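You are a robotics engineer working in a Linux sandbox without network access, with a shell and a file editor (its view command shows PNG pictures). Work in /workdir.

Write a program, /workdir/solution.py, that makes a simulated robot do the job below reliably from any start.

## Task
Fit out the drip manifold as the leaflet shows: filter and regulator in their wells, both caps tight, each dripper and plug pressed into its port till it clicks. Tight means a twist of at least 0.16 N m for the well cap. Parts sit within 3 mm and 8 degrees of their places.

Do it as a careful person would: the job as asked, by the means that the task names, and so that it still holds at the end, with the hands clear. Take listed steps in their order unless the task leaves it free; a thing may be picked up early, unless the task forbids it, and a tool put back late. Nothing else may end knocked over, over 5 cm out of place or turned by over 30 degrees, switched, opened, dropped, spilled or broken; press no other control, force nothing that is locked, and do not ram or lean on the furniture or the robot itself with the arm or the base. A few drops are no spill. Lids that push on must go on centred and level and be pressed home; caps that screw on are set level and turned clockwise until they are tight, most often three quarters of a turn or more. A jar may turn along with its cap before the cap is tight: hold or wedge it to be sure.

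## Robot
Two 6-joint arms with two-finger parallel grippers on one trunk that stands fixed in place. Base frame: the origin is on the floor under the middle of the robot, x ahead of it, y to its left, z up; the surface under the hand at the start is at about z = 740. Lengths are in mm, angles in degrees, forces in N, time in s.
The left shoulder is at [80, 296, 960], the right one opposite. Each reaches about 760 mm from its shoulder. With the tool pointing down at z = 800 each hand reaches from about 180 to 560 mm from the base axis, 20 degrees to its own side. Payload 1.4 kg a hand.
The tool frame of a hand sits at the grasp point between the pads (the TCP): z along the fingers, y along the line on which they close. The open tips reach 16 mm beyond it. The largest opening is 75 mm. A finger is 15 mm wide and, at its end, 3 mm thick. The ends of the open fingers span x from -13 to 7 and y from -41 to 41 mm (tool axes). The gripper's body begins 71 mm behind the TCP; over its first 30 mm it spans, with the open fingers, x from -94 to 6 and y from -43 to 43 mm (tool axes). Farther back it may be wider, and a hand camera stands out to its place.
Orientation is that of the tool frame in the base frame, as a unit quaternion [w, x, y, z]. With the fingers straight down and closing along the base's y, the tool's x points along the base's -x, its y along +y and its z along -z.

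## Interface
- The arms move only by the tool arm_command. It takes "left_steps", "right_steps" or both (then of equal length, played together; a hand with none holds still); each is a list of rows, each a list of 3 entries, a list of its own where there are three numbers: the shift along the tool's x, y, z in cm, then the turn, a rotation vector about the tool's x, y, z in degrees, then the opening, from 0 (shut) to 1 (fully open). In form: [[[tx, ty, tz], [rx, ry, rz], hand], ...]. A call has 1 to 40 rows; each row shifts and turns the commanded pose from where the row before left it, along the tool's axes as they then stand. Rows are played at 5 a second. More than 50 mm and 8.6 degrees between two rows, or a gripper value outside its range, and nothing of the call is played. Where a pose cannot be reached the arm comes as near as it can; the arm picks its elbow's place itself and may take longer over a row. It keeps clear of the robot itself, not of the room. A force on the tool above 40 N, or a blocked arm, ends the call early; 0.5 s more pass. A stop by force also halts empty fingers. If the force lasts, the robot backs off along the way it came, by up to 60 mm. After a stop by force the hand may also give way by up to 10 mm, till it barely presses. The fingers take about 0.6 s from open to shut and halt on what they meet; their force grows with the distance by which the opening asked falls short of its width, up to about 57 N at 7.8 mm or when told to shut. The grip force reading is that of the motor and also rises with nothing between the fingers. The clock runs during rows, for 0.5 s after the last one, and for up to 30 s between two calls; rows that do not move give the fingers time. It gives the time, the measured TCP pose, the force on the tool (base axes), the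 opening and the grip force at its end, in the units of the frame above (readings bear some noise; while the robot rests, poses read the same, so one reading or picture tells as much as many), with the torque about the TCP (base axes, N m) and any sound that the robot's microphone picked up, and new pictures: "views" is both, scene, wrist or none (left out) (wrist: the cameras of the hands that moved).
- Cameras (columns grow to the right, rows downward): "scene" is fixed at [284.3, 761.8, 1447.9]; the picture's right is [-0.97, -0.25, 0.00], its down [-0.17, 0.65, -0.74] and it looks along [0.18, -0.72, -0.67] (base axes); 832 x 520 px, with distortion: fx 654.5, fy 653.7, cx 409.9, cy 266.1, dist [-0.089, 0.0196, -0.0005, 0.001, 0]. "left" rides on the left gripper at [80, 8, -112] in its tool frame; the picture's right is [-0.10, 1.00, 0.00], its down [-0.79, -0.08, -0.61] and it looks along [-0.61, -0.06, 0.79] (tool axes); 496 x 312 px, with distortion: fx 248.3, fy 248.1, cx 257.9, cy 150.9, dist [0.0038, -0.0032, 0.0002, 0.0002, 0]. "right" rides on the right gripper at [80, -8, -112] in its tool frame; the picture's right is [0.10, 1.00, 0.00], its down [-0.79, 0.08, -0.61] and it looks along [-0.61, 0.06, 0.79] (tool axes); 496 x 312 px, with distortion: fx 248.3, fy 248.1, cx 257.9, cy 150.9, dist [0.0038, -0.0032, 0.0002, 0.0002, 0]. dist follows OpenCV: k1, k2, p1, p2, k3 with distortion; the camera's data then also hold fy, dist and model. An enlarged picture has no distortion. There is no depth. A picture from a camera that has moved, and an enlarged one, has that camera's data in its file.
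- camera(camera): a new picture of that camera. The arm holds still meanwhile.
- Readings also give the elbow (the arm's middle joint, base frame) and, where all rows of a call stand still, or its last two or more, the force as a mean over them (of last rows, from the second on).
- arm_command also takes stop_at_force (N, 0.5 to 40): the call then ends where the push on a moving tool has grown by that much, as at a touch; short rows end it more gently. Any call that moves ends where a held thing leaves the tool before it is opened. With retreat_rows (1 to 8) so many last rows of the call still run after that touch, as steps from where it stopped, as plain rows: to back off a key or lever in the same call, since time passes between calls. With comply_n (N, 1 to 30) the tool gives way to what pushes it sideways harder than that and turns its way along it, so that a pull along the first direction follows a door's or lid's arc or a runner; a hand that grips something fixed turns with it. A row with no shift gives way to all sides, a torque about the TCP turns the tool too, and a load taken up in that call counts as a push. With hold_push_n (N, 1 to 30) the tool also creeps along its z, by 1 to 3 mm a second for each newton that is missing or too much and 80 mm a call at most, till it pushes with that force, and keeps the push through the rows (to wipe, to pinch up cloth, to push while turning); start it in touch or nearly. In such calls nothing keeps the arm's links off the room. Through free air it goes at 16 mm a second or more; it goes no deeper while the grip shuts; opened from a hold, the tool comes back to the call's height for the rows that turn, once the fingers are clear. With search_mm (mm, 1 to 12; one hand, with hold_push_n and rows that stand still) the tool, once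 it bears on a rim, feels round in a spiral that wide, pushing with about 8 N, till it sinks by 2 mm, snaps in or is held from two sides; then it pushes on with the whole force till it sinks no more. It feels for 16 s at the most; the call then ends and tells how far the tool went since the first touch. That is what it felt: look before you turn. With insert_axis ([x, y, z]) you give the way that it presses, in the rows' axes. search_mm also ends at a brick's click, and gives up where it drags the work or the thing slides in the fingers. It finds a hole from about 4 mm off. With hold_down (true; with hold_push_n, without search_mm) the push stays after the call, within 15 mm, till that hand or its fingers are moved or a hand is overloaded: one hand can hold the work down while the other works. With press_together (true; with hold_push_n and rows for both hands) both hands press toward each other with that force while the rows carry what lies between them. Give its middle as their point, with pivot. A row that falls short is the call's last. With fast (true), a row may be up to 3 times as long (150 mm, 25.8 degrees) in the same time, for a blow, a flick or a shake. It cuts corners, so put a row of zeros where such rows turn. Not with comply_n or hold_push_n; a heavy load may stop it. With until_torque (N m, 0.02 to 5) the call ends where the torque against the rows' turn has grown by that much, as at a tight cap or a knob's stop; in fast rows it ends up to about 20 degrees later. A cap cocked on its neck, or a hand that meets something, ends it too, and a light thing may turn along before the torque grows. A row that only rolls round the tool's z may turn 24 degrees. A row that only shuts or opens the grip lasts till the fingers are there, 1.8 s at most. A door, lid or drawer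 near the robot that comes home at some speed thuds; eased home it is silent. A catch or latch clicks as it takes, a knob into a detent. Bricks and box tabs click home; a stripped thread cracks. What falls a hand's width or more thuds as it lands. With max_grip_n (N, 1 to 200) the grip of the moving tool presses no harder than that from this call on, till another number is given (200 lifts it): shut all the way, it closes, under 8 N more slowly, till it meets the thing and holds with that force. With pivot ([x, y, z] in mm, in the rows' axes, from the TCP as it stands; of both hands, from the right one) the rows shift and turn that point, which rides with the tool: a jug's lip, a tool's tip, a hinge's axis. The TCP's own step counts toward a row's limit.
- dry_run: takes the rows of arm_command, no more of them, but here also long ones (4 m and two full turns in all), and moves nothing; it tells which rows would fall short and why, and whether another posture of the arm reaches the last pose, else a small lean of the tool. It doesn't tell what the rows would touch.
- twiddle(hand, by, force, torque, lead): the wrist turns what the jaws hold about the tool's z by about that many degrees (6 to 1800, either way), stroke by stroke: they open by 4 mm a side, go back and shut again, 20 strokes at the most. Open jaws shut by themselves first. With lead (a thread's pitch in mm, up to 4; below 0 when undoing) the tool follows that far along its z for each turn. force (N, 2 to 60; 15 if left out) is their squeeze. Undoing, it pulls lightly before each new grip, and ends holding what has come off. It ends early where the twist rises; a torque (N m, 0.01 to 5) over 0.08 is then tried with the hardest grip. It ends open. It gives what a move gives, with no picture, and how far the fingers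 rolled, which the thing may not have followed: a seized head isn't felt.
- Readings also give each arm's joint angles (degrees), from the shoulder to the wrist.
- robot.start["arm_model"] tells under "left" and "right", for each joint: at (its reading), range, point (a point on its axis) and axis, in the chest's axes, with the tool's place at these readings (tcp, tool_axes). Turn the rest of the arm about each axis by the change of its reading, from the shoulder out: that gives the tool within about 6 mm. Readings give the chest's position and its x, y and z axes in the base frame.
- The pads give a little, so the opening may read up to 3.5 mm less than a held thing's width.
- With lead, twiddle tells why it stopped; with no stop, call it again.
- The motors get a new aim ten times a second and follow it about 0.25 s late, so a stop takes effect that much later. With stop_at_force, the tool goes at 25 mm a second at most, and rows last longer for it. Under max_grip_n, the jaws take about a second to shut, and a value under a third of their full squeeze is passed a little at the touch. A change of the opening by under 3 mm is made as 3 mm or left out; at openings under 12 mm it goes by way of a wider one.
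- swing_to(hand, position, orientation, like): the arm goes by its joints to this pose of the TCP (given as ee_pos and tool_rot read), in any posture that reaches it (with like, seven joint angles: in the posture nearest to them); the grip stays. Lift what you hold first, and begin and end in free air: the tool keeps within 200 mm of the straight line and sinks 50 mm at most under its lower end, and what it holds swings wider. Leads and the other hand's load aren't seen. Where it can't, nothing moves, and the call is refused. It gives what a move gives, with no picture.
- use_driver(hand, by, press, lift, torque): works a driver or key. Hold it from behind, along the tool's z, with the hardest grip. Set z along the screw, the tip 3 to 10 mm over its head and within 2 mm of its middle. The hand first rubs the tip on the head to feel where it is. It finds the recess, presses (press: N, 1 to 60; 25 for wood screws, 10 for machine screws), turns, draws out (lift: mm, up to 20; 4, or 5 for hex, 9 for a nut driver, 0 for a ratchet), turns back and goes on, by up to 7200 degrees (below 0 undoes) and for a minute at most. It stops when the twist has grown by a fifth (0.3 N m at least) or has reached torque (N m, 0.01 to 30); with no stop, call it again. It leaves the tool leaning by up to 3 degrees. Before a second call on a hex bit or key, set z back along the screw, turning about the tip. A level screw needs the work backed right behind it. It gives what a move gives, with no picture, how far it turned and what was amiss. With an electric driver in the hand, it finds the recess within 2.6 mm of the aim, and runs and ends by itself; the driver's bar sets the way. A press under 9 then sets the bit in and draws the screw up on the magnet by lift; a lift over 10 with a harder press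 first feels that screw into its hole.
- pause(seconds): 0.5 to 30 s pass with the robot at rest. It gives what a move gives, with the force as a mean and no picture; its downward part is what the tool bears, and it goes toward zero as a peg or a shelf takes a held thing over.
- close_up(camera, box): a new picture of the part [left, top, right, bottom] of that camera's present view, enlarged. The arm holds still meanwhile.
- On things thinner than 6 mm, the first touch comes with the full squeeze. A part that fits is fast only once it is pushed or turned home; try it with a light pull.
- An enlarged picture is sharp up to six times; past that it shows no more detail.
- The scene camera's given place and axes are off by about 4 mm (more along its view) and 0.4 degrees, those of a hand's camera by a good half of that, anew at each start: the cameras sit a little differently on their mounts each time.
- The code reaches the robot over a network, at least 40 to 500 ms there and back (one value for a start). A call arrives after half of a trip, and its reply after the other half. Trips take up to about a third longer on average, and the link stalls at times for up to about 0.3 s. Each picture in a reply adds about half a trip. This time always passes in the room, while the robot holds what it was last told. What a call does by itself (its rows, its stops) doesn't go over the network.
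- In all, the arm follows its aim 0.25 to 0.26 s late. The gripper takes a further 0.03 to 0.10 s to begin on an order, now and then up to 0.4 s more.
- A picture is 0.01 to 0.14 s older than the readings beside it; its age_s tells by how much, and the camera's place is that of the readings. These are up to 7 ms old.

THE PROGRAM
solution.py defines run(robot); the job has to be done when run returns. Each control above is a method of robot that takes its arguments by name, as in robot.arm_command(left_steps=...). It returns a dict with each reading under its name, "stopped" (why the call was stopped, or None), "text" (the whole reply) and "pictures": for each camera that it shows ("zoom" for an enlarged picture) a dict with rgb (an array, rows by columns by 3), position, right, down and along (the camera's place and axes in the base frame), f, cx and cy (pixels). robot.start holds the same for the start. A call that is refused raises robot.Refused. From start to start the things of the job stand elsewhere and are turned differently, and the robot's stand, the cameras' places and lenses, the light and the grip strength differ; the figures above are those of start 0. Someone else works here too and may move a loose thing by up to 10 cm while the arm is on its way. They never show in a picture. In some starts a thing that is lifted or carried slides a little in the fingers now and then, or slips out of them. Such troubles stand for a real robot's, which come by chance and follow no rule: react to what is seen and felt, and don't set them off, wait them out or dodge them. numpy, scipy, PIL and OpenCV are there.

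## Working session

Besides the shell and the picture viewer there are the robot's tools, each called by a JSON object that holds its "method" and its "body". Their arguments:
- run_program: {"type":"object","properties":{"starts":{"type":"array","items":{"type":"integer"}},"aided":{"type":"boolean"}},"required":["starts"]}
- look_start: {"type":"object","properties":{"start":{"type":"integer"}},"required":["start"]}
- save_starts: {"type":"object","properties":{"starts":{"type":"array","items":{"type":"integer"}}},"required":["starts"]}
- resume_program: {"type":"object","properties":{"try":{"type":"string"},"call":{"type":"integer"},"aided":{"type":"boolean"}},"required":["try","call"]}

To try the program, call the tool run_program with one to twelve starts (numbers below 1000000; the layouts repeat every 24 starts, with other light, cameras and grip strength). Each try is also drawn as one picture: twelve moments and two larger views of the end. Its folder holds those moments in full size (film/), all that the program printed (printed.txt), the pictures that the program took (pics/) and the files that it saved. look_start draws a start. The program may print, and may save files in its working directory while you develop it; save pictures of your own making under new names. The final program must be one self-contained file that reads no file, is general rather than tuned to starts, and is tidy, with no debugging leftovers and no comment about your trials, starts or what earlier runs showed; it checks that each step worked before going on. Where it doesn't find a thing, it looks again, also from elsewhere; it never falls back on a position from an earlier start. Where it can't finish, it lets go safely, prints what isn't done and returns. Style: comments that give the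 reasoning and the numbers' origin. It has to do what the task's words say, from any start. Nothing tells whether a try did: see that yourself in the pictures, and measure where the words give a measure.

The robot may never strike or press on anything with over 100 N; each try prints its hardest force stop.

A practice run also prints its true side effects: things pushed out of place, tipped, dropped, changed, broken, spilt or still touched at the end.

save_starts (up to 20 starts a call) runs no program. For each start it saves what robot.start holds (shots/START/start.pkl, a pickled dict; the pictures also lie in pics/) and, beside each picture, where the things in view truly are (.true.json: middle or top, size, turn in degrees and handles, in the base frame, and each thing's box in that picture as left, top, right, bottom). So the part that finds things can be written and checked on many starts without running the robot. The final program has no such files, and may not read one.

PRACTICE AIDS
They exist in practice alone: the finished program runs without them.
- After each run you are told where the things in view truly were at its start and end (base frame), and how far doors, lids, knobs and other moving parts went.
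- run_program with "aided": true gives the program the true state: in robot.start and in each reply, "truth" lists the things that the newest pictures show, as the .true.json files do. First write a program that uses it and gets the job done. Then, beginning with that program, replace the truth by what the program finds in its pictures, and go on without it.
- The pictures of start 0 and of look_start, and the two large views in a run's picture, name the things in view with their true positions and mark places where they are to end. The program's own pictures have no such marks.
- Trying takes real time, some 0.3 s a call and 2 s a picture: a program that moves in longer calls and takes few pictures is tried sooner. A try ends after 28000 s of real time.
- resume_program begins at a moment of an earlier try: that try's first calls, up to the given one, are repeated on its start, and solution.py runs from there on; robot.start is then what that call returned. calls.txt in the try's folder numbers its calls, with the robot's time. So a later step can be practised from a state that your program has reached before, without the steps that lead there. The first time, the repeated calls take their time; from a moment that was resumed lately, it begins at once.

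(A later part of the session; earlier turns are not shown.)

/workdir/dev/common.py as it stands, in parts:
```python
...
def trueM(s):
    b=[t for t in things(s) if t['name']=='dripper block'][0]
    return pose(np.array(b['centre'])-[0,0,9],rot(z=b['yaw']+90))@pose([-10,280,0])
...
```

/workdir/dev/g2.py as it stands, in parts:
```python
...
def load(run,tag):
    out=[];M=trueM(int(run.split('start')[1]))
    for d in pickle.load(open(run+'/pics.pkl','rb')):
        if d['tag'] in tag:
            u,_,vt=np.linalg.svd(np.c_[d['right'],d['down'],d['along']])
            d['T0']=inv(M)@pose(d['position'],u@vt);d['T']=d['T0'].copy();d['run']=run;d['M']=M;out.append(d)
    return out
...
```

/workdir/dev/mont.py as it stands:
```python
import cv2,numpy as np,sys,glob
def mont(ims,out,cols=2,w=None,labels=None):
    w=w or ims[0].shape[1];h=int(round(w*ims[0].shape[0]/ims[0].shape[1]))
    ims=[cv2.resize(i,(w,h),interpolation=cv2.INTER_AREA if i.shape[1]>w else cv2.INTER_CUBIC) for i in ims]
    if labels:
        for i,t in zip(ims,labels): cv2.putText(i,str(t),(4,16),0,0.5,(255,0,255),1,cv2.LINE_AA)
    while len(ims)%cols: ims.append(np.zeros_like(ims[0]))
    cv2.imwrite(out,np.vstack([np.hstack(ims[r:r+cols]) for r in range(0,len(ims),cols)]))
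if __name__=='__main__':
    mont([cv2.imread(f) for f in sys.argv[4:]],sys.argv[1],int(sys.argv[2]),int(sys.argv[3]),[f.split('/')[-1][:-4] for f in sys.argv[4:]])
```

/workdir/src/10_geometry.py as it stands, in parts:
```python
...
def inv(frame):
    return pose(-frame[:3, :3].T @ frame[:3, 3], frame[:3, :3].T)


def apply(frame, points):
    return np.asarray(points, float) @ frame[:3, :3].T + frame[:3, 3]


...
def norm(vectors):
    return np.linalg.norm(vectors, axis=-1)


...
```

```bash
cd /workdir && cat dev/lay.py dev/common.py; grep -n -E "BEARINGS|  arm " runs/024_start7/log.txt | cut -c1-150;  sed -n '1,30p' runs/024_start7/log.txt | grep sight | cut -c1-120; grep -E "PICK|rest " runs/024_start7/log.txt | sed -n '12,70p' | cut -c1-135
```

```text
from common import *
class R: pass
SEATS={'filter':[(*FILTER_WELL,25)],'regulator':[(*REGULATOR_WELL,25)],'cap':[(*FILTER_WELL,54),(*REGULATOR_WELL,54)],
'red dripper':[NEAR_PORTS[0],FAR_PORTS[2]],'green dripper':[FAR_PORTS[0],NEAR_PORTS[3]],'blue dripper':[NEAR_PORTS[1],FAR_PORTS[3]],'plug':[FAR_PORTS[1],NEAR_PORTS[2]]}
LF=[(205,70),(227,39),(201,-114),(181,-44),(249,108),(231,-69),(234,78),(273,24),(208,98),(222,-50),(184,62),(231,122),(226,-111),(265,-114),(254,120),(184,82),(268,-109),(212,-98),(225,-112),(241,83),(232,-45),(251,23),(242,47),(239,-72)]
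def layout(s):
    r=R();r.start=pickle.load(open(f'/workdir/shots/{s}/start.pkl','rb'));W=Workplace(r);W.manifold=trueM(s)
    W.block=W.manifold@pose((10,-280,0));W.leaflet=W.manifold@pose((*LF[s],0))
    for t in things(s):
        k=KIND.get(t['name'][:3])
        if k: W.parts.append(Part(k,k.resting(np.r_[t['centre'][:2],740],t['yaw']+180*(k is PLUG),min(k.tilts,key=lambda x:abs(x-t['tilt'])))))
    return W
def desc(h):
    if h is None or h.arm is None: return '-'
    T=h.tool
    return '%.2f%s(L%.0f sl%.0f g%.0f sk%.0f e%.0f room%.1f)'%(h.merit,h.arm.side[0],np.degrees(np.arctan2(-T[2,0],-T[2,2])),np.degrees(np.arcsin(T[2,1])),h.grip.lean,h.grip.skew,h.arm.solve(T)[0][2],W.room(h.arm,T[None],h.opening,[p])[0])
if __name__=='__main__':
  for s in map(int,sys.argv[1:]):
    W=layout(s);t0=time.time();o=[];P0=[p.place for p in W.parts]
    for k in KINDS:
        for p,st in zip([p for p in W.parts if p.kind is k],SEATS[k.name]):
            seat=W.manifold@pose((*st,41.5)[:3]);puts=grips_at_seat(W,p,seat);h=best_take(W,p,p.place,puts);d=k.name[:3]+' '+desc(h);m=h.merit;c='%.0f'%(10*m)
            if m<.3:
                sh=plan_shifting(W,p,puts);d+=' S%.2f '%sh.merit+desc(sh.take);m=max(m,sh.merit);c='S%.0f'%(10*m)
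            if m<.2:
                P1=[x.place for x in W.parts]
                for x,y in zip(W.parts,P0):x.place=y
                sh=plan_shifting(W,p,puts);d+=' E%.2f '%sh.merit+desc(sh.take);m=max(m,sh.merit);c='E%.0f'%(10*m)
                for x,y in zip(W.parts,P1):x.place=y
            o.append('\n   '+d+' at %s'%p.middle[:2].round() if m<.15 else c)
            p.place=seat
    print(s,'%.0fs'%(time.time()-t0),' '.join(sorted(o,key=lambda x:len(x)>3)),flush=True)
import pickle,json,glob,sys,time,os
for _f in sorted(glob.glob('/workdir/src/[0-9]*.py')): exec(compile(open(_f).read(),_f,'exec'))
from mont import mont
np.set_printoptions(precision=2,suppress=True,linewidth=170)
def things(s):
    T={}
    for c in ('scene','left','right'):
        for t in json.load(open(f'/workdir/shots/{s%24}/pics/000_{c}.true.json'))['things']: T[(t['name'],tuple(t['centre']))]=t
    return list(T.values())
def trueM(s):
    b=[t for t in things(s) if t['name']=='dripper block'][0]
    return pose(np.array(b['centre'])-[0,0,9],rot(z=b['yaw']+90))@pose([-10,280,0])
def draw(v,B,s=1,gap=1.5,im=None,col=(0,255,0)):
    if im is None: im=cv2.resize(np.clip(v.rgb[:,:,::-1]*[118,135,145],0,255).astype(np.uint8),None,fx=s,fy=s,interpolation=cv2.INTER_CUBIC).copy()
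    if B.pieces:
      X,_=B.edges(v.eye,gap)
      for u in v.project(X):
        if abs(u).max()<3000: cv2.circle(im,tuple((((u+.5)*s-.5)*16).astype(int)),9,col,-1,cv2.LINE_AA,4)
    return im
def undist(d):
    d=dict(d);K=np.array([[d['f'],0,d['cx']],[0,d['fy'],d['cy']],[0,0,1]]);K2=K.copy();K2[1,1]=d['f']
    d['rgb']=cv2.undistort(d['rgb'],K,np.array(d.pop('dist')),None,K2);return d
KIND={'red':RED_DRIPPER,'gre':GREEN_DRIPPER,'blu':BLUE_DRIPPER,'bla':PLUG,'mes':FILTER,'pre':REGULATOR,'wel':CAP}
def _unplain(x):
    if isinstance(x,dict): return {k:_unplain(v) for k,v in x.items()}
    if isinstance(x,tuple) and isinstance(x[0],str) and x[0]=='Freedom':
        f=Freedom.__new__(Freedom);f.__dict__=x[1];return f
    if isinstance(x,tuple) and isinstance(x[0],str) and x[0]=='Body':
        B=Body()
        for n,d,pl in x[1]:
            if n=='Hull': s=Hull(d['c'],d['p'])
            else: s=globals()[n].__new__(globals()[n]);s.__dict__=d
            B.pieces.append((s,pl))
        return B
    return x
def kept(run,tag=None):
    f=open(f'{run}/views.pkl','rb')
    while True:
        try:d=pickle.load(f)
        except EOFError:return
        if tag in(None,d['tag']): d['run']=run;yield _unplain(d)
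def view_of(d):
    return View(dict(d,rgb=cv2.imdecode(d['pic'],1)),d['place'],d['bench'],d['cover'])
BYNAME={k.name:k for k in KINDS}
28: 131.3 #50 BEARINGS missing [] M [483.72  51.56] -0.0
29: 131.3 #50   arm left [ 6.5   8.02 -1.17] [10. -9. -3.] [-0.3  0.2 -0.2  2.9  2.8  2.8]
30: 131.3 #50   arm right [ 3.95  3.68 -1.19] [ 8. -0. -2.] [-0.  -0.   0.1  1.7 -0.7 -0.2]
  84.5 #37 sight True q 0.80 [ 7.36 -1.49  3.73] [-1.78  0.18  0.39] o016
  84.5 #37 sight True q 0.89 [8.78 2.78 0.22] [-0.48  0.46 -0.01] o017
  84.5 #37 sight True q 0.83 [ 7.63 -2.19  2.43] [-1.54  0.13  0.26] o018
  84.5 #37 sight True q 0.85 [11.71 -1.64 -3.02] [-1.72 -0.71 -0.33] o019
  84.5 #37 sight True q 0.84 [13.95 -2.03  4.26] [-2.21 -1.56  0.26] o020
  84.5 #37 sight True q 0.85 [7.18 2.91 1.13] [-1.08  0.53  0.22] o021
 131.3 #50 sight True q 0.82 [ 5.47 -3.48 -8.96] [ 2.48  0.84 -2.6 ] o022
 131.3 #50 sight True q 0.80 [12.01  3.7  10.77] [ 5.26 -1.39 -3.06] o023
 131.3 #50 sight True q 0.83 [7.76 6.32 2.19] [ 3.63  0.45 -3.62] o024
 131.3 #50 sight True q 0.87 [14.09  5.3  -5.94] [ 4.5  -1.38 -0.4 ] o025
 131.3 #50 sight True q 0.80 [ 9.72 -2.58 -3.67] [ 2.34 -0.08 -2.32] o026
 131.3 #50 sight True q 0.82 [11.8  -1.35  9.78] [ 5.   -0.27 -3.25] o027
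  14.1 #21 rest filter q 0.74 at [452.8 332.6 767.5] yaw 70 tilt 0.1 | TRUE err [3.8 1.6 0.5] yaw -82.0 tilt 0 o012
  14.1 #21 rest plug q 0.19 at [464.6 292.  749. ] yaw -31 tilt 90.0 | TRUE err [-195.4  267.     0. ] yaw -52.0 tilt 90 o013
  14.1 #22 rest plug q 0.54 at [657.9  33.7 748.9] yaw -59 tilt 90.0 | TRUE err [-2.1  8.7 -0.1] yaw -52.0 tilt 90 o014
  14.1 #24 rest plug q 0.60 at [ 625.2 -115.4  749. ] yaw 22 tilt 90.0 | TRUE err [ 3.2  1.6 -0. ] yaw -155.0 tilt 90 o015
 131.3 #50 PICK filter [453. 333. 767.] 0.79 left L25 sl-0 g25 sk0 open46 q[ 10.  28. 114.  25. -20.  56.]
 143.8 #52 rest filter q 0.67 at [453.5 331.6 767.2] yaw 44 tilt 0.2 | TRUE err [4.5 0.6 0.2] yaw -82.0 tilt 0 o028
 207.6 #97 PICK regulator [447. 490. 767.] 0.79 left L30 sl-0 g30 sk0 open42 q[ 23.  32. 109.  20.  24. -48.]
 213.2 #99 rest regulator q 0.90 at [447.7 487.8 766.4] yaw -13 tilt 0.2 | TRUE err [ 4.7 -0.2 -0.6] yaw -34.0 tilt 0 o040
 251.8 #124 PICK cap [428. 255. 755.] 0.80 left L25 sl0 g25 sk0 open64 q[ -1.  29. 119.  22. -23.  66.]
 262.0 #127 rest cap q 0.78 at [428.4 253.6 753.8] yaw 113 tilt 0.2 | TRUE err [ 4.4  0.6 -2.2] yaw 140.0 tilt 0 o049
 570.0 #312 PICK cap [361. 354. 755.] 0.80 left L30 sl0 g30 sk0 open64 q[ 22.  21. 134.  20. -29.  78.]
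 578.4 #314 rest cap q 0.86 at [362.1 352.7 753.3] yaw 74 tilt 0.3 | TRUE err [ 5.1 -0.3 -2.7] yaw -178.0 tilt 0 o059
 895.5 #507 PICK red dripper [329. -43. 751.] 0.76 right L-25 sl-0 g65 sk0 open44 q[ 26.  41. 115.  25.  25.  88.]
 913.6 #510 rest red dripper q 0.86 at [331.6 -42.2 751.3] yaw -62 tilt 90.0 | TRUE err [5.6 2.8 0.3] yaw -62.0 tilt 90 o069
1019.1 #577 PICK red dripper [ 337. -216.  751.] 0.74 right L-25 sl-0 g65 sk0 open44 q[ 28.  50.  98.  55. -11. -25.]
1037.9 #581 rest red dripper q 0.89 at [ 336.3 -216.6  751.2] yaw 54 tilt 90.1 | TRUE err [3.3 1.4 0.2] yaw 54.0 tilt 90 o081
1123.1 #639 PICK green dripper [598. -51. 751.] 0.35 right L43 sl2 g140 sk-75 open53 q[ 18.  63.  67.  18.  30. -35.]
1135.3 #641 rest green dripper q 0.86 at [597.4 -52.3 750.5] yaw 138 tilt 89.9 | TRUE err [ 2.4  0.7 -0.5] yaw 138.0 tilt 90 o091
1164.1 #659 rest green dripper q 0.86 at [342.8 -93.  751.1] yaw 145 tilt 89.9 | TRUE err [2.8 2.  0.1] yaw 55.0 tilt 90 o093
1164.1 #659 PICK green dripper [343. -93. 751.] 0.78 right L-35 sl0 g55 sk0 open44 q[ 61.  42. 120.  23. -34. -82.]
1172.4 #661 rest green dripper q 0.89 at [343.8 -94.  751. ] yaw 144 tilt 90.0 | TRUE err [3.8 1.  0. ] yaw 55.0 tilt 90 o094
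1235.8 #702 PICK green dripper [592.  -8. 751.] 0.55 right L30 sl0 g-60 sk0 open44 q[ 32.  73.  42.  41. -17.  33.]
1243.1 #704 rest green dripper q 0.87 at [591.4  -8.5 749.9] yaw 176 tilt 90.1 | TRUE err [ 3.4  1.5 -1.1] yaw 176.0 tilt 90 o104
1280.8 #729 rest green dripper q 0.85 at [ 340.8 -102.2  750.5] yaw 150 tilt 90.1 | TRUE err [ 3.8  2.8 -0.5] yaw -120.0 tilt 90 o106
1280.8 #729 PICK green dripper [ 341. -102.  751.] 0.77 right L-35 sl-0 g55 sk0 open44 q[ 60.  39. 127.  15. -34. -89.]
1290.4 #731 rest green dripper q 0.84 at [ 341.4 -102.7  751. ] yaw 150 tilt 90.0 | TRUE err [4.4 2.3 0. ] yaw -120.0 tilt 90 o107
1369.0 #775 PICK blue dripper [ 454. -321.  751.] 0.62 right L40 sl0 g-50 sk0 open44 q[  1.  27. 138. -21. -16.  20.]
1386.6 #779 rest blue dripper q 0.92 at [ 456.1 -320.5  752. ] yaw 156 tilt 90.1 | TRUE err [5.1 1.5 1. ] yaw 156.0 tilt 90 o117
1459.3 #827 PICK blue dripper [375. -14. 751.] 0.49 left L25 sl-0 g-65 sk0 open44 q[-41.  45.  94.  34. -24.  72.]
1478.3 #831 rest blue dripper q 0.90 at [376.3 -14.1 749.8] yaw 65 tilt 90.1 | TRUE err [ 4.3  1.9 -1.2] yaw 65.0 tilt 90 o127
1564.9 #882 PICK plug [ 625. -115.  749.] 0.70 right L40 sl-0 g130 sk0 open40 q[18. 59. 76.  6.  3. -3.]
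1577.8 #884 rest plug q 0.66 at [ 624.  -115.4  748.5] yaw 24 tilt 90.0 | TRUE err [ 2.   1.6 -0.5] yaw -155.0 tilt 90 o137
1604.2 #901 rest plug q 0.13 at [ 360.2 -320.5  749.1] yaw -12 tilt 90.0 | TRUE err [ 0.2 13.5  0.1] yaw -31.0 tilt 90 o139
1604.2 #901 rest plug q 0.10 at [ 360.2 -320.5  749. ] yaw -12 tilt 90.0 | TRUE err [ 0.2 13.5  0. ] yaw -31.0 tilt 90 o140
1608.5 #904 rest plug q 0.81 at [ 363.9 -331.1  749.2] yaw 59 tilt 90.0 | TRUE err [3.9 2.9 0.2] yaw -31.0 tilt 90 o141
1608.5 #904 PICK plug [ 364. -331.  749.] 0.67 right L-25 sl-0 g65 sk0 open40 q[ 11.  47. 105.  47. -18. -45.]
1613.7 #906 rest plug q 0.79 at [ 364.8 -331.5  749.5] yaw 59 tilt 90.0 | TRUE err [4.8 2.5 0.5] yaw -31.0 tilt 90 o142
1672.5 #945 PICK plug [658.  34. 749.] 0.60 left L50 sl0 g140 sk0 open40 q[-18.  74.  49.  16. -30.  29.]
1693.9 #949 rest plug q 0.50 at [655.4  36.9 748.4] yaw -45 tilt 90.0 | TRUE err [-4.6 11.9 -0.6] yaw -52.0 tilt 90 o152
1693.9 #949 PICK plug [655.  37. 748.] 0.56 left L45 sl0 g135 sk0 open40 q[-21.  71.  53.  14. -16.  17.]
1700.2 #951 rest plug q 0.62 at [658.7  31.4 748.4] yaw -49 tilt 90.1 | TRUE err [-1.3  6.4 -0.6] yaw -52.0 tilt 90 o153
1723.7 #966 rest plug q 0.61 at [ 341.4 -119.8  748.9] yaw -58 tilt 90.1 | TRUE err [-3.6 13.2 -0.1] yaw 31.0 tilt 90 o155
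1723.7 #966 PICK plug [ 341. -120.  749.] 0.62 right L-25 sl0 g65 sk0 open40 q[ 12.  42. 113.  35.  24.  68.]
1741.8 #970 rest plug q 0.69 at [ 350.6 -130.9  749.6] yaw 121 tilt 89.9 | TRUE err [5.6 2.1 0.6] yaw 31.0 tilt 90 o156
```

```bash
cd /workdir && export OMP_NUM_THREADS=1 OPENBLAS_NUM_THREADS=1; rm -f v/a.jpg; python dev/mont.py v/a.jpg 3 496 runs/024_start7/o15{2,3,4,5,6}_*.jpg runs/024_start7/o139*.jpg; cat src/45_finding.py
```

```text
Fit = namedtuple("Fit", "place quality")
GOOD_FIT = 0.5      # share of a model's edges that a picture must bear out to find a thing
FAIR_FIT = 0.35     # the same, to confirm a thing where it is expected


def on_level(view, pixels, level):
    """Where the rays through some pixels meet a level."""
    rays = view.rays(pixels)
    return view.eye + rays * (level - view.eye[2]) / np.minimum(rays[:, 2:], -1e-3)


def even_out(view, known):
    """Lamps of different colour, glare and shadows tint the bench as much as white plastic differs
    from it. So divide the picture by the colour that the bare bench has within 70 mm."""
    pixels = view.grid(view.size[0] // 60)[0]
    points, colours = on_level(view, pixels, BENCH_Z), view.rgb[pixels[:, 1], pixels[:, 0]]
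    bare = (abs(colour_features(colours)) < (0.7, 0.025, 0.04)).all(1) & view.shows(points) & ~known.hides(view.eye, points)
    nodes = (np.mgrid[:5, :8][::-1].reshape(2, -1).T + 0.5) * view.size / (8, 5)
    around = [colours[bare & (norm(points - node) < 70)] for node in on_level(view, nodes, BENCH_Z)]
    tint = [np.median(np.vstack([each, np.ones((8, 3))]), axis=0) for each in around]
    view.rgb /= cv2.resize(np.float32(tint).reshape(5, 8, 3), tuple(view.size))
    return view


def patches(view, paint, height, known=Body(), shelves=Body()):
    """The patches of a paint that no known thing accounts for, each with the area (mm2) that it shows to the
    camera. They are given as points at a height above the bench, or above those known things that are shelves."""
    mask = (view.chances[..., paint] > 0.5).astype(np.uint8)
    pixels = np.argwhere(mask)[:, ::-1]
    rays = view.rays(pixels)
    depth, behind = known.hit(view.eye, rays)
    free = (shelves.hit(view.eye, rays)[0] <= depth) & (ALIKE[behind] != ALIKE[paint])
    floor = np.where(np.isinf(depth), BENCH_Z, view.eye[2] + np.minimum(depth, 1e4) * rays[:, 2])
    points = on_level(view, pixels, floor[:, None] + height)
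    mask[pixels[:, 1], pixels[:, 0]] = view.shows(points) & free
    count, labels, stats, _ = cv2.connectedComponentsWithStats(cv2.morphologyEx(mask, cv2.MORPH_OPEN, np.ones((4, 4))))
    labels = labels[pixels[:, 1], pixels[:, 0]]
    found = [points[labels == i] for i in range(1, count) if stats[i, cv2.CC_STAT_AREA] > 8]
    return sorted(((patch, (view.scale(patch) ** -2.0).sum()) for patch in found), key=lambda pair: -pair[1])


def match_part(view, kind, places, others, within):
    """Slide each of some poses of a part over the picture to where its colours fit best.
    Gives (score, pose, ray to its middle there), best first. A perfect fit scores 1, a bare bench 0."""
    middle = apply(places[0], kind.middle)
    stride = max(1, int(view.scale(middle) * 0.9))
    half = int((0.5 * np.hypot(kind.height, 2 * kind.radius) + 4) * view.scale(middle) / stride)
    window = stride * np.mgrid[-half:half + 1, -half:half + 1][::-1].reshape(2, -1).T
    pixels, shape = view.grid(stride)
    depth, behind = (others + view.cover.moved(view.place)).hit(view.eye, view.rays(pixels))
    open_to_view = (depth > norm(middle - view.eye) - kind.radius / 2).reshape(shape)
    # A colour that a known thing would show there anyway tells nothing.
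    votes = {paint: ((2 * view.chances[::stride, ::stride, paint] - 1) * open_to_view
                     * (ALIKE[behind] != ALIKE[paint]).reshape(shape)).astype(np.float32)
             for paint in set(kind.solid.paint)}
    matches, too_far = [], (norm(pixels - view.project(middle)) > within * view.scale(middle)).reshape(shape)
    for place in places:
        paints = kind.at(place).hit(view.eye, view.rays(view.project(apply(place, kind.middle)) + window))[1]
        paints = paints.reshape(2 * half + 1, -1)
        around = (cv2.dilate((paints >= 0).astype(np.uint8), np.ones((7, 7))) > 0) & (paints < 0)
        score = -cv2.filter2D(np.maximum(votes[kind.paint], 0), -1, around.astype(np.float32))
        for paint, vote in votes.items():
            score += cv2.filter2D(vote, -1, (paints == paint).astype(np.float32), borderType=cv2.BORDER_CONSTANT)
        score[too_far] = -1e6
        matches.append((score.max(), (paints >= 0).sum(), place, view.rays(pixels[[score.argmax()]])[0]))
    matches.sort(key=lambda match: -match[0])
    return [(0.5 + 0.5 * score / matches[0][1], place, ray) for score, _, place, ray in matches]


def refit(view, kind, place, shift, turn, others, reach=2.0):
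    """A part's pose after a fit of its edges with that much freedom, and the quality of the fit."""
    motion, quality = fit_edges([view], kind.at(place), Freedom(apply(place, kind.middle), shift, turn), others, reach, 0.9)
    return Fit(motion @ place, quality)


def best_fit(fits):
    return max(fits, key=lambda fit: fit.quality)


def fit_resting_part(view, kind, near, others):
    """The pose of a part that rests near a point, on the bench or on one of the other things."""
    places = [kind.resting(np.r_[near[:2], BENCH_Z], yaw, tilt)
              for tilt in kind.tilts for yaw in (range(0, 360, 15) if tilt % 180 else [0])]
    lift = near[2] - apply(places[0], kind.middle)[2]
    tried, fits = [], [(0, Fit(places[0], 0.0))]
    for score, place, ray in match_part(view, kind, [raised(place, lift) for place in places], others, 0.7 * kind.height):
        if len(tried) == 4 or score < 0.3:
            break
        if any(angle(place[:3, 2], axis) < 25 for axis in tried):
            continue
        tried.append(place[:3, 2])
        old = apply(place, kind.middle)
        for level in (0, BOARD_TOP, BLOCK_TOP, BODY_TOP):
            middle = view.eye + ray * (old[2] - lift + level - view.eye[2]) / min(ray[2], -1e-3)
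            if level and others.distance(np.array([(*middle[:2], BENCH_Z + level - 1)]), 9)[0] > 4:
                continue
            fit = refit(view, kind, pose(middle - old) @ place, (4, 4, 0.7), (0.3, 0.3, 8), others)
            usual = abs(angle(place[:3, 2], UP) - kind.tilts[0]) < 1 and not level
            fits.append((score + fit.quality + 0.25 * usual, fit))
    fits = [fit for _, fit in sorted(fits, key=lambda pair: -pair[0])]
    # It may lean on something. From near by, its size tells its distance, so it needn't rest on a level.
    if 0 < fits[0].quality < GOOD_FIT and norm(near - view.eye) < 350:
        leaning = best_fit(refit(view, kind, fit.place, 6, 15, others, 4) for fit in fits[:4])
        if leaning.quality > GOOD_FIT + 0.15 and apply(leaning.place, kind.middle)[2] > BENCH_Z + kind.radius - 4:
            return leaning
    return fits[0]


def likely_slides(view, kind, grip, others):
    """Where a part may have slid and turned to between the pads, the likeliest first. Every such
    pose is tried, roughly, against maps of the picture's edges in twelve directions."""
    features = colour_features(view.rgb) * EDGE_WEIGHTS
    right, down = cv2.Sobel(features, -1, 1, 0), cv2.Sobel(features, -1, 0, 1)
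    steps = np.array([norm(np.cos(turn) * right + np.sin(turn) * down) for turn in np.radians(range(0, 180, 15))])
    steps = np.maximum(steps - np.roll(steps, 6, axis=0), 0)
    maps = np.array([cv2.blur(cv2.dilate(step / (step + 0.4), np.ones((3, 3))), (3, 3)) for step in steps])
    across, along = view.place[:3, 1:3].T * [1, 0, 1]
    slides = np.array([slide * across + (0, y, 0) for slide in np.arange(-12, 12.1, 0.4) for y in (-0.7, 0, 0.7)])
    found = []
    for turn in np.arange(-51, 52, 3):
        turned = about(8 * UP, rot(y=turn)) @ grip
        points, tangents, change = edge_model(view, kind.at(turned), others, 1.2)
        normals = edge_normals(view, points, tangents)[1]
        ways = np.round(np.degrees(np.arctan2(normals[:, 1], normals[:, 0])) / 15).astype(int) % 12
        for depth in range(-8, 9, 2):
            at = np.clip(view.project(points + (slides + depth * along)[:, None]) + 0.5, 0, view.size - 1).astype(int)
            scores = (maps[ways, at[..., 1], at[..., 0]] - np.where(norm(change) < 0.3, 0.15, 0.3)).sum(1)
            found.append((scores.max(), pose(slides[scores.argmax()] + depth * along) @ turned))
    return [place for _, place in sorted(found, key=lambda pair: -pair[0])]


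def fit_held_part(view, kind, grip, others):
    """The pose of a part in the fingers. Its distance from the camera shows least well, so that is kept
    close to the old one, unless the part has clearly slid."""
    def worth(fit):
        return evidence(view, kind.at(fit.place), others)

    still = refit(view, kind, grip, 0.35, 0.6, others)
    slid = max((refit(view, kind, start, 1, 2, others, 1) for start in likely_slides(view, kind, grip, others)[:8]), key=worth)
    return slid if worth(slid) > 1.15 * worth(still) + 5 else still
```

View /workdir/v/a.jpg

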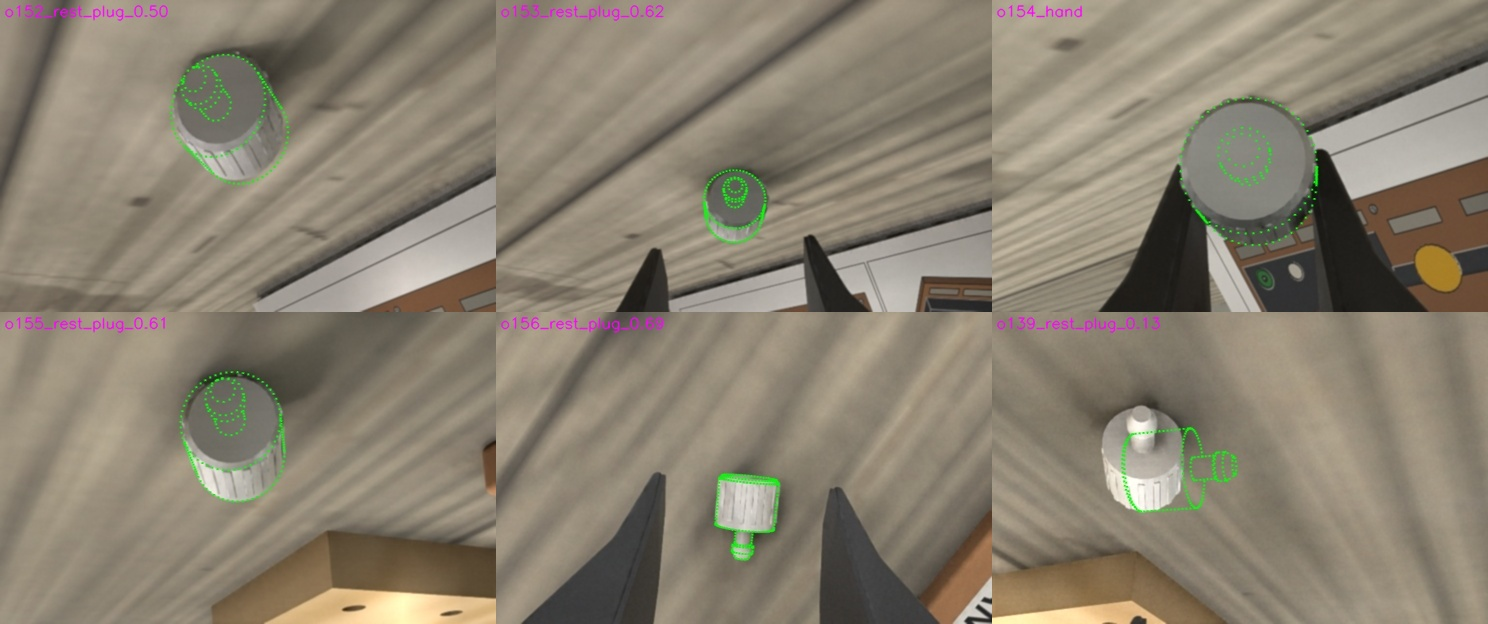

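```bash
cd /workdir && cat src/40_vision.py; cat dev/r1.py; sed -n '60,116p' src/30_things.py; ls runs/*/views.pkl | wc -l
```

```text
# --------------------------------------------------------------------------------------
# Vision: a model is laid on a picture first by its colours, then exactly by its edges.
# --------------------------------------------------------------------------------------

def camera_pose(picture):
    u, _, v = np.linalg.svd(np.c_[picture["right"], picture["down"], picture["along"]])
    return pose(picture["position"], u @ v)


def colour_features(rgb):
    total = rgb.sum(-1) + 0.15      # the constant keeps the grain in black from reading as colour
    return np.stack([np.log(total / 3), (rgb[..., 0] - rgb[..., 1]) / total,
                     (rgb[..., 1] - rgb[..., 2]) / total], -1)


class View:
    """A picture without distortion, the pose of its camera and what stands in front of it."""

    def __init__(self, picture, place, bench_colour, cover=Body()):
        self.rgb = cv2.GaussianBlur((picture["rgb"] / bench_colour).astype(np.float32), (0, 0), 0.7)
        self.f, self.centre = picture["f"], np.array([picture["cx"], picture["cy"]])
        self.size = np.array(self.rgb.shape[1::-1])
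        self.place, self.cover, self._chances = place, cover, None
        self.shaded = False     # in the hand's shadow, white plastic may be darker than what is behind it

    @property
    def eye(self):
        return self.place[:3, 3]

    @property
    def chances(self):
        """For each pixel, the chance of each paint."""
        if self._chances is None:
            off = (colour_features(self.rgb)[:, :, None] - PAINT_MEAN) / PAINT_SPREAD
            like = (1 + (off * off).sum(-1) / 8) ** -5.5
            for group in (ALIKE[:-1] == DARK, ALIKE[:-1] == WHITE):
                like[..., group] = like[..., group].max(-1, keepdims=True)
            total = like[..., np.unique(ALIKE)].sum(-1, keepdims=True)
            self._chances = like / (total + 2e-3)       # the constant is "none of them"
        return self._chances

    def project(self, points):
        local = apply(inv(self.place), points)
        return self.centre + self.f * local[..., :2] / np.maximum(local[..., 2:], 1.0)

    def rays(self, pixels):
        return unit(np.c_[(pixels - self.centre) / self.f, np.ones(len(pixels))]) @ self.place[:3, :3].T

    def scale(self, point):
        """Pixels to the millimetre at a point."""
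        return self.f / np.maximum(apply(inv(self.place), point)[..., 2], 1.0)

    def shows(self, points, margin=3):
        pixels = self.project(points)
        inside = ((pixels > margin) & (pixels < self.size - 1 - margin)).all(1)
        return inside & ~self.cover.hides(np.zeros(3), apply(inv(self.place), points))

    def grid(self, stride):
        u, v = np.meshgrid(np.arange(0, self.size[0], stride), np.arange(0, self.size[1], stride))
        return np.c_[u.ravel(), v.ravel()], u.shape

    def sample(self, image, pixels):
        return cv2.remap(image, pixels.astype(np.float32), None, cv2.INTER_LINEAR,
                         borderMode=cv2.BORDER_REPLICATE)


class Freedom:
    """How far a body may be from where it is thought to be: spreads along the base's axes
    and about them through a pivot. A fit's unknowns are multiples of these."""

    def __init__(self, pivot, shift, turn):
        self.pivot, self.spread = np.array(pivot), np.r_[np.ones(3) * shift, np.ones(3) * turn]

    def motion(self, amounts):
        step = amounts * self.spread
        return pose(step[:3]) @ about(self.pivot, rot(*step[3:]))


def fit_colours(view, body, freedom, others=Body()):
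    """The motion that best lays a large body's paints on the picture: a seeded random search
    that narrows round its best draws."""
    pixels, shape = view.grid(view.size[0] // 120)
    rays = view.rays(pixels)
    depth, paint = body.hit(view.eye, rays)
    on = np.isfinite(depth)
    # A band of bench round the outline keeps the body from shrinking into a patch of its colour.
    near = cv2.erode(np.where(on, depth, 1e6).reshape(shape).astype(np.float32), np.ones((5, 5))).ravel()
    depth, paint = np.where(on, depth, near), np.where(on, paint, BENCH)
    covered = np.isfinite(view.cover.hit(np.zeros(3), rays @ view.place[:3, :3])[0])
    use = np.flatnonzero((depth < 1e5) & ~covered & (others.hit(view.eye, rays)[0] > depth))
    if len(use) < 30:
        return np.eye(4)
    random = np.random.default_rng(0)
    use = random.permutation(use)[:700]
    points, paint = view.eye + depth[use, None] * rays[use], paint[use]
    covered = cv2.resize(covered.reshape(shape).astype(np.uint8), tuple(view.size)) > 0
    gains = np.pad(np.where(covered[..., None], 0.5, view.chances), ((1, 1), (1, 1), (0, 0)), constant_values=0.5)
    mean, scatter = np.zeros(6), np.eye(6)
    for blur in np.geomspace(6, 1, 12):
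        soft = cv2.blur(gains, (2 * int(blur) + 1,) * 2)
        draws = random.multivariate_normal(mean, scatter, 300)
        at = view.project(np.array([apply(freedom.motion(draw), points) for draw in draws]))
        at = np.clip(at + 1.5, 0, view.size + 1).astype(int)
        score = soft[at[..., 1], at[..., 0], paint].mean(1) - 0.002 * (draws ** 2).sum(1)
        best = draws[np.argsort(-score)[:30]]
        mean, scatter = best.mean(0), (best - mean).T @ (best - mean) / len(best)
    return freedom.motion(mean)


def edge_model(view, body, others, gap):
    """The body's edge points that the picture shows, their tangents, and the change of colour
    to be expected across each (zero where the same paint lies on both sides, NaN for any change)."""
    points, tangents = body.edges(view.eye, gap)
    shown = view.shows(points) & ~others.hides(view.eye, points)
    points, tangents = points[shown], tangents[shown]
    pixels, normals = edge_normals(view, points, tangents)
    whole = body + others + view.cover.moved(view.place)
    ahead, behind = (np.maximum(whole.hit(view.eye, view.rays(pixels + side * normals))[1], BENCH)
                     for side in (1.5, -1.5))
    change = (PAINT_MEAN[ahead] - PAINT_MEAN[behind]) * EDGE_WEIGHTS
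    change[view.shaded & ((ahead == WHITE) != (behind == WHITE))] = np.nan
    return points, tangents, change


# Shading changes brightness but not hue, so a step in hue counts for more.
EDGE_WEIGHTS = np.array([1.0, 7.0, 7.0], np.float32)


def edge_normals(view, points, tangents):
    pixels = view.project(points)
    along = unit(view.project(points + 0.05 * tangents) - pixels)
    return pixels, np.c_[-along[:, 1], along[:, 0]]


def find_edges(view, pixels, normals, change, reach):
    """How far along each normal the picture has the expected edge, and how clear it is (0 to 1)."""
    steps, rows = np.arange(-np.ceil(reach) - 2.5, np.ceil(reach) + 2.6, 0.5), np.arange(len(pixels))
    line, along = pixels[:, None] + steps[:, None] * normals[:, None], normals[:, None, ::-1] * [1, -1]
    rgb = np.mean([view.sample(view.rgb, line + aside * along) for aside in (-1.5, 0, 1.5)], axis=0)
    features = colour_features(rgb) * EDGE_WEIGHTS
    seen = features[:, 6:] - features[:, :-6]
    known = norm(change)[:, None] > 0
    agree = (unit(seen) * unit(change)[:, None]).sum(-1)
    clear = np.where(known, norm(seen) * np.maximum(agree, 0) ** 2, 0.6 * norm(seen))
    clear = clear / (clear + np.maximum(0.12, 0.3 * np.nan_to_num(norm(change), nan=0.8))[:, None])
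    # The edge itself lies where the plain colour changes fastest.
    slope = norm(rgb[:, 2:] - rgb[:, :-2])
    before, here, after = slope[:, 1:-3], slope[:, 2:-2], slope[:, 3:-1]
    steps = steps[3:-3]
    clear = clear * ((here >= before) & (here > after))
    best = (clear * np.exp(-0.7 * (steps / reach) ** 2)).argmax(1)
    bend = np.minimum((before - 2 * here + after)[rows, best], -1e-9)
    return steps[best] + np.clip(0.25 * (before - after)[rows, best] / bend, -0.3, 0.3), clear[rows, best]


def evidence(view, body, others):
    """The length (mm) of a body's edges that a picture has right where they belong, less a share of those
    that it lacks. Unlike the share of edges found, it doesn't favour a pose that shows few edges."""
    points, tangents, change = edge_model(view, body, others, 0.6)
    if len(points) < 5:
        return 0.0
    pixels, normals = edge_normals(view, points, tangents)
    off, clear = find_edges(view, pixels, normals, change, 2.0)
    length = 0.6 * norm(view.project(points + tangents) - pixels) / view.scale(points)
    found = np.minimum(clear / 0.35, 1) * np.exp(-(off / 1.2) ** 2)
    return length @ (found - np.where(norm(change) < 0.3, 0.25, 0.4))


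def fit_edges(views, body, freedom, others=Body(), reach=2.0, gap=1.5, start=np.eye(4)):
    """Move a body till its edges lie on those of the pictures, seeking them up to `reach` mm
    off. Gives the motion and the share of its edges between two paints that were found."""
    amounts = np.r_[apply(start, freedom.pivot) - freedom.pivot, rotvec(start)] / freedom.spread
    bodies, found, expected = body if isinstance(body, list) else [body] * len(views), 0, 0
    for step, share in enumerate((1, 1, 0.7, 0.5, 0.35, 0.25, 0.15, 0.15)):
        motion = freedom.motion(amounts)
        if step in (0, 3, 6):
            models = [edge_model(view, each.moved(motion), others, gap) for view, each in zip(views, bodies)]
            back = inv(motion)
        matrix, pull, found, expected = np.eye(6), -amounts, 0, 0
        for view, (points, tangents, change) in zip(views, models):
            if len(points) < 5:
                continue
            points, tangents = apply(motion @ back, points), tangents @ (motion @ back)[:3, :3].T
            pixels, normals = edge_normals(view, points, tangents)
            scale = np.median(view.scale(points))
            span = max(2.0, share * reach * scale)
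            off, clear = find_edges(view, pixels, normals, change, span)
            rest = apply(inv(motion), points)
            slopes = np.stack([((view.project(apply(freedom.motion(amounts + 1e-3 * e), rest)) - pixels)
                                * normals).sum(1) / 1e-3 for e in np.eye(6)], 1)
            weight = clear ** 2 / (1 + (off / (0.4 * span)) ** 2) ** 2
            matrix, pull = matrix + slopes.T @ (weight[:, None] * slopes), pull + slopes.T @ (weight * off)
            strong = ~(norm(change) < 0.3)
            found += (strong & (clear > 0.3) & (abs(off) < max(1.0, 0.35 * scale))).sum()
            expected += strong.sum()
        amounts = amounts + np.linalg.solve(matrix, pull)
    return freedom.motion(amounts), found / (expected + 10)
from lay import *
import lay
for s in map(int,sys.argv[1:]):
    W=layout(s);t0=time.time();seats=[Seat(k,sp,W.manifold) for k,S in STEPS for sp in S];o=[]
    for part in W.parts:
        full=copy(W);full.parts=[part]+[Part(x.kind,x.home) for x in seats if KINDS.index(x.kind)<KINDS.index(part.kind)]
        m=best_take(full,part,part.place,dict.fromkeys(W.arms,grips(part.kind))).merit
        if m<.3:
            t1=time.time();r=plan_raking(W,part);t1=time.time()-t1;seat=next(x for x in seats if x.kind is part.kind)
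            sh=plan_shifting(W,part,grips_at_seat(full,part,seat.rest))
            o.append('\n  %s %s m%.2f shift %.2f rake %.2f %.0fs'%(part.kind.name,part.middle.round(),m,sh.merit,r.merit,t1)+('' if not r.merit else ' %s q%s tip %s lean %.0f way %s'%(r.arm.side,r.arm.solve(r.start)[0].round(),(apply(r.start,15*UP)-part.middle).round(),angle(r.start[:3,2],-UP),(r.end-r.start)[:2,3].round())))
    print(s,'%.0fs'%(time.time()-t0),*o,end=' ',flush=True)
    return Kind(colour + " dripper", 2, paint, profile, [19], (90, 49, 134))


RED_DRIPPER, GREEN_DRIPPER, BLUE_DRIPPER = dripper("red", RED), dripper("green", GREEN), dripper("blue", BLUE)
PLUG = Kind("plug", 2, WHITE, painted(WHITE, *BARB, (9, 10), (9, 24.2), (8.2, 25), (0, 25)), [19], (90, 54, 180))
FILTER = Kind("filter", 1, WHITE,
              painted(WHITE, (0, 0), (11, 0), (12, 1), (12, 5), (11.4, 5)) + painted(MESH, (11.4, 40))
              + painted(WHITE, (12, 40), (12, 54), (11, 55), (0, 55)), [50, 32], (0, 90, 180))
REGULATOR = Kind("regulator", 1, TEAL,
                 painted(TEAL, (0, 0), (9, 0), (10, 1), (10, 4)) + painted(BLACK, (10, 6))
                 + painted(TEAL, (10, 8), (8.5, 9), (8.5, 30), (10, 31), (10, 34)) + painted(BLACK, (10, 36))
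                 + painted(TEAL, (10, 54), (9, 55), (0, 55)), [50, 32], (0, 90, 180))
CAP = Kind("cap", 2, YELLOW, painted(YELLOW, (0, 28), (18, 28), (18, 0), (21, 0), (21, 28.5), (21, 31), (0, 31)),
           [20, 27, 10], (0, 90, 180))

# The manifold's frame lies on the bench under the middle of its board, with y toward the inlet.
BOARD_TOP, BODY_TOP, PORT_TOP, SHOULDER_TOP, WELL_TOP = 12.0, 35.8, 49.4, 53.2, 65.3
FILTER_WELL, REGULATOR_WELL = (0, 118), (0, 45)
NEAR_PORTS, FAR_PORTS = ([(x, -20 - 44 * i) for i in range(4)] for x in (-26, 26))


def manifold_solids():
    def label(x, y, length):
        return Slab((x - 6.6, y - length / 2, BOARD_TOP - 1.5), (x + 6.6, y + length / 2, BOARD_TOP + 0.1), LABEL)

    solids = [Slab((-71.7, -179.5, -1), (71.7, 179.5, BOARD_TOP), BOARD, 1.5),
              Slab((-41.3, -173.3, BOARD_TOP - 2), (41.3, 1.3, BODY_TOP), DARK, 4)]
    for x, y in NEAR_PORTS + FAR_PORTS:
        port = (painted(SIDE, (0, BODY_TOP), (8.85, BODY_TOP), (8.85, PORT_TOP))
                + painted(DARK, (4, PORT_TOP), (3.4, PORT_TOP - 1)) + painted(BLACK, (3.4, 37), (0, 37)))
        solids += [Lathe(port, pose((x, y, 0))), label(56 * np.sign(x), y, 38.1)]
    for (x, y), bore in ((FILTER_WELL, 12.65), (REGULATOR_WELL, 10.65)):
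        well = (painted(SIDE, (0, BOARD_TOP), (20.9, BOARD_TOP), (20.9, SHOULDER_TOP))
                + [(16.5, SHOULDER_TOP, DARK), (16.5, WELL_TOP, SIDE), (bore, WELL_TOP, DARK)]
                + painted(BLACK, (bore, 25), (0, 25)))
        solids += [Lathe(well, pose((x, y, 0))), label(-42, y, 50.1)]
    return solids


MANIFOLD = manifold_solids()
# The feed pipe and its brass inlet are known less exactly, so they are not used for measuring.
PIPE = [Lathe(painted(paint, (0, start), (radius, start), (radius, end), (0, end)), pose((0, 0, 26), rot(x=-90)))
        for paint, radius, start, end in ((DARK, 10, 0, 158), (YELLOW, 15, 158, 176))]
BLOCK_TOP = 18.0
DRIPPER_BLOCK = [Slab((-88, -44, 0), (88, 44, BLOCK_TOP), BLOCK)]


def on_card(across, up, depth, paint):
    return Hull([rot(y=30) @ (x, y, z) + UP for x in (-depth, 2) for y in across for z in up], paint)


# The leaflet is an A3 card that leans back by 30 degrees on a flat foot; its frame is at its lower edge.
LEAFLET = [on_card((-210, 210), (0, 297), 0, LABEL), Slab((2, -210, 0), (175, 210, 1), LABEL)]
LEAFLET_PICTURES = [on_card((85, 185), (200, 240), 0.2, BOARD), on_card((-50, 50), (35, 70), 0.2, BOARD),
                    on_card((-195, -75), (20, 68), 0.2, BOARD), on_card((-185, -135), (29, 59), 0.4, DARK)]


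38
```

```bash
cd /workdir && export OMP_NUM_THREADS=1 OPENBLAS_NUM_THREADS=1; cat > dev/n1.py <<'E'
# collect rest views with truth in the run's world frame
from common import *
import re
KEY={'red dripper':'red dripper','green dripper':'green dripper','blue dripper':'blue dripper','plug':'blanking plug','filter':'mesh filter','regulator':'pressure regulator','cap':'well cap'}
out=[]
for run in sorted(glob.glob('/workdir/runs/*/views.pkl')):
    run=os.path.dirname(run);f=open(run+'/views.pkl','rb');W=None;n=0;last=None
    s=int(run.split('start')[1])
    while True:
        try:d=pickle.load(f)
        except Exception:break
        if d['tag']!='rest' or not d.get('truth'): continue
        key=d['pic'].tobytes()[-200:]+d['kind'].encode()
        if key==last: continue
        last=key
        pl=[p for nme,dd,p in d['others'][1]]
        M=pl[1];W=M@inv(trueM(s))
        T=[t for t in d['truth'] if t['name']==KEY[d['kind']]]
        if not T: continue
        t=min(T,key=lambda t:norm(apply(W,t['centre'])-d['near']));d['true']=apply(W,t['centre']);d['ttilt']=t['tilt'];d['run']=os.path.basename(run);del d['truth']
        out.append(d);n+=1
    if W is not None: print(os.path.basename(run),n,W[:2,3].round(),end='; ')
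pickle.dump(out,open('/workdir/v/rest.pkl','wb'));print(len(out))
import collections;print(collections.Counter((d['kind'],norm(d['place'][:3,3]-d['near'])>600,norm(d['true']-d['near'])<35) for d in out))
E
cd dev && python n1.py
```

```text
Traceback (most recent call last):
  File "/workdir/dev/n1.py", line 13, in <module>
    key=d['pic'].tobytes()[-200:]+d['kind'].encode()
        ^^^^^^^^^^^^^^^^
AttributeError: 'int' object has no attribute 'tobytes'. Did you mean: 'to_bytes'?
```

```bash
cd /workdir && export OMP_NUM_THREADS=1 OPENBLAS_NUM_THREADS=1; sed -i "s/if d\['tag'\]!='rest' or not d.get('truth'): continue/if d['tag']!='rest' or not d.get('truth') or not hasattr(d['pic'],'tobytes'): continue/" dev/n1.py; cd dev && python n1.py; sed -n '28,60p' ../src/30_things.py
```

```text
013_start13 28 [-2. -2.]; 013_start21 21 [-1. -6.]; 013_start8 26 [18.  5.]; 014_start0 19 [-6.  1.]; 015_start0 20 [-6.  1.]; 016_start0 19 [-6.  1.]; 017_start0 20 [-6.  1.]; 018_start0 21 [-6.  1.]; 019_start0 18 [-6.  1.]; 020_start0 126 [-6.  1.]; 020_start2 66 [ 1. -0.]; 021_start2 14 [ 1. -0.]; 021_start28 12 [4. 1.]; 021_start30 14 [-10.   5.]; 021_start31 22 [6. 3.]; 021_start33 21 [-8.  4.]; 022_start11 14 [2. 4.]; 022_start13 16 [-2. -2.]; 022_start23 16 [ 1. -1.]; 022_start27 17 [-4.  3.]; 023_start11 56 [2. 4.]; 023_start16 35 [0. 3.]; 023_start2 24 [ 1. -0.]; 023_start23 44 [ 1. -1.]; 023_start4 26 [ 1. -4.]; 023_start7 31 [4. 2.]; 024_start11 35 [2. 4.]; 024_start16 36 [0. 3.]; 024_start2 18 [ 1. -0.]; 024_start4 36 [ 1. -4.]; 024_start7 37 [4. 2.]; 024_start9 20 [-6.  3.]; 928
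Counter({('filter', np.False_, np.False_): 106, ('plug', np.True_, np.True_): 93, ('filter', np.True_, np.False_): 90, ('plug', np.False_, np.True_): 77, ('cap', np.True_, np.True_): 66, ('red dripper', np.True_, np.True_): 65, ('green dripper', np.True_, np.True_): 64, ('blue dripper', np.True_, np.True_): 62, ('cap', np.False_, np.True_): 43, ('green dripper', np.False_, np.True_): 40, ('filter', np.False_, np.True_): 37, ('plug', np.True_, np.False_): 36, ('regulator', np.True_, np.True_): 31, ('red dripper', np.False_, np.True_): 31, ('blue dripper', np.False_, np.True_): 29, ('regulator', np.False_, np.True_): 26, ('plug', np.False_, np.False_): 14, ('filter', np.True_, np.True_): 12, ('red dripper', np.False_, np.False_): 2, ('cap', np.False_, np.False_): 2, ('regulator', np.True_, np.False_): 1, ('blue dripper', np.False_, np.False_): 1})


class Kind:
    """A kind of part. Its frame has the origin at its foot and z up when it is fitted.
    The fingers take it across its axis at certain heights, its necks."""

    def __init__(self, name, count, paint, profile, necks, tilts):
        self.name, self.count, self.paint, self.solid, self.necks = name, count, paint, Lathe(profile), necks
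        self.radius, self.height = self.solid.r.max(), self.solid.z.max()
        self.middle = UP * self.height / 2
        self.tilts = tilts          # of its axis from upright, in the ways it can rest

    def at(self, place):
        return Body([self.solid], place)

    def resting(self, spot, yaw, tilt):
        """Its pose on a level surface, with its middle over a spot of that surface."""
        sin, cos = np.sin(np.radians(tilt)), np.cos(np.radians(tilt))
        height = (self.solid.r * sin - (self.solid.z - self.height / 2) * cos).max()
        return pose(spot + height * UP, rot(z=yaw) @ rot(y=tilt)) @ pose(-self.middle)


def painted(paint, *corners):
    return [(radius, height, paint) for radius, height in corners]


BARB = (0, 0), (2, 0), (3.2, 2), (3.2, 4), (2.6, 4.5), (2.6, 10)


def dripper(colour, paint):
    profile = (painted(BLACK, *BARB, (11, 10), (11, 14))
               + painted(paint, (11, 23), (9, 25), (2.6, 25), (2.6, 28), (3.2, 28), (2.2, 31), (1.15, 31)) + [(0, 31, BLACK)])
    return Kind(colour + " dripper", 2, paint, profile, [19], (90, 49, 134))
```

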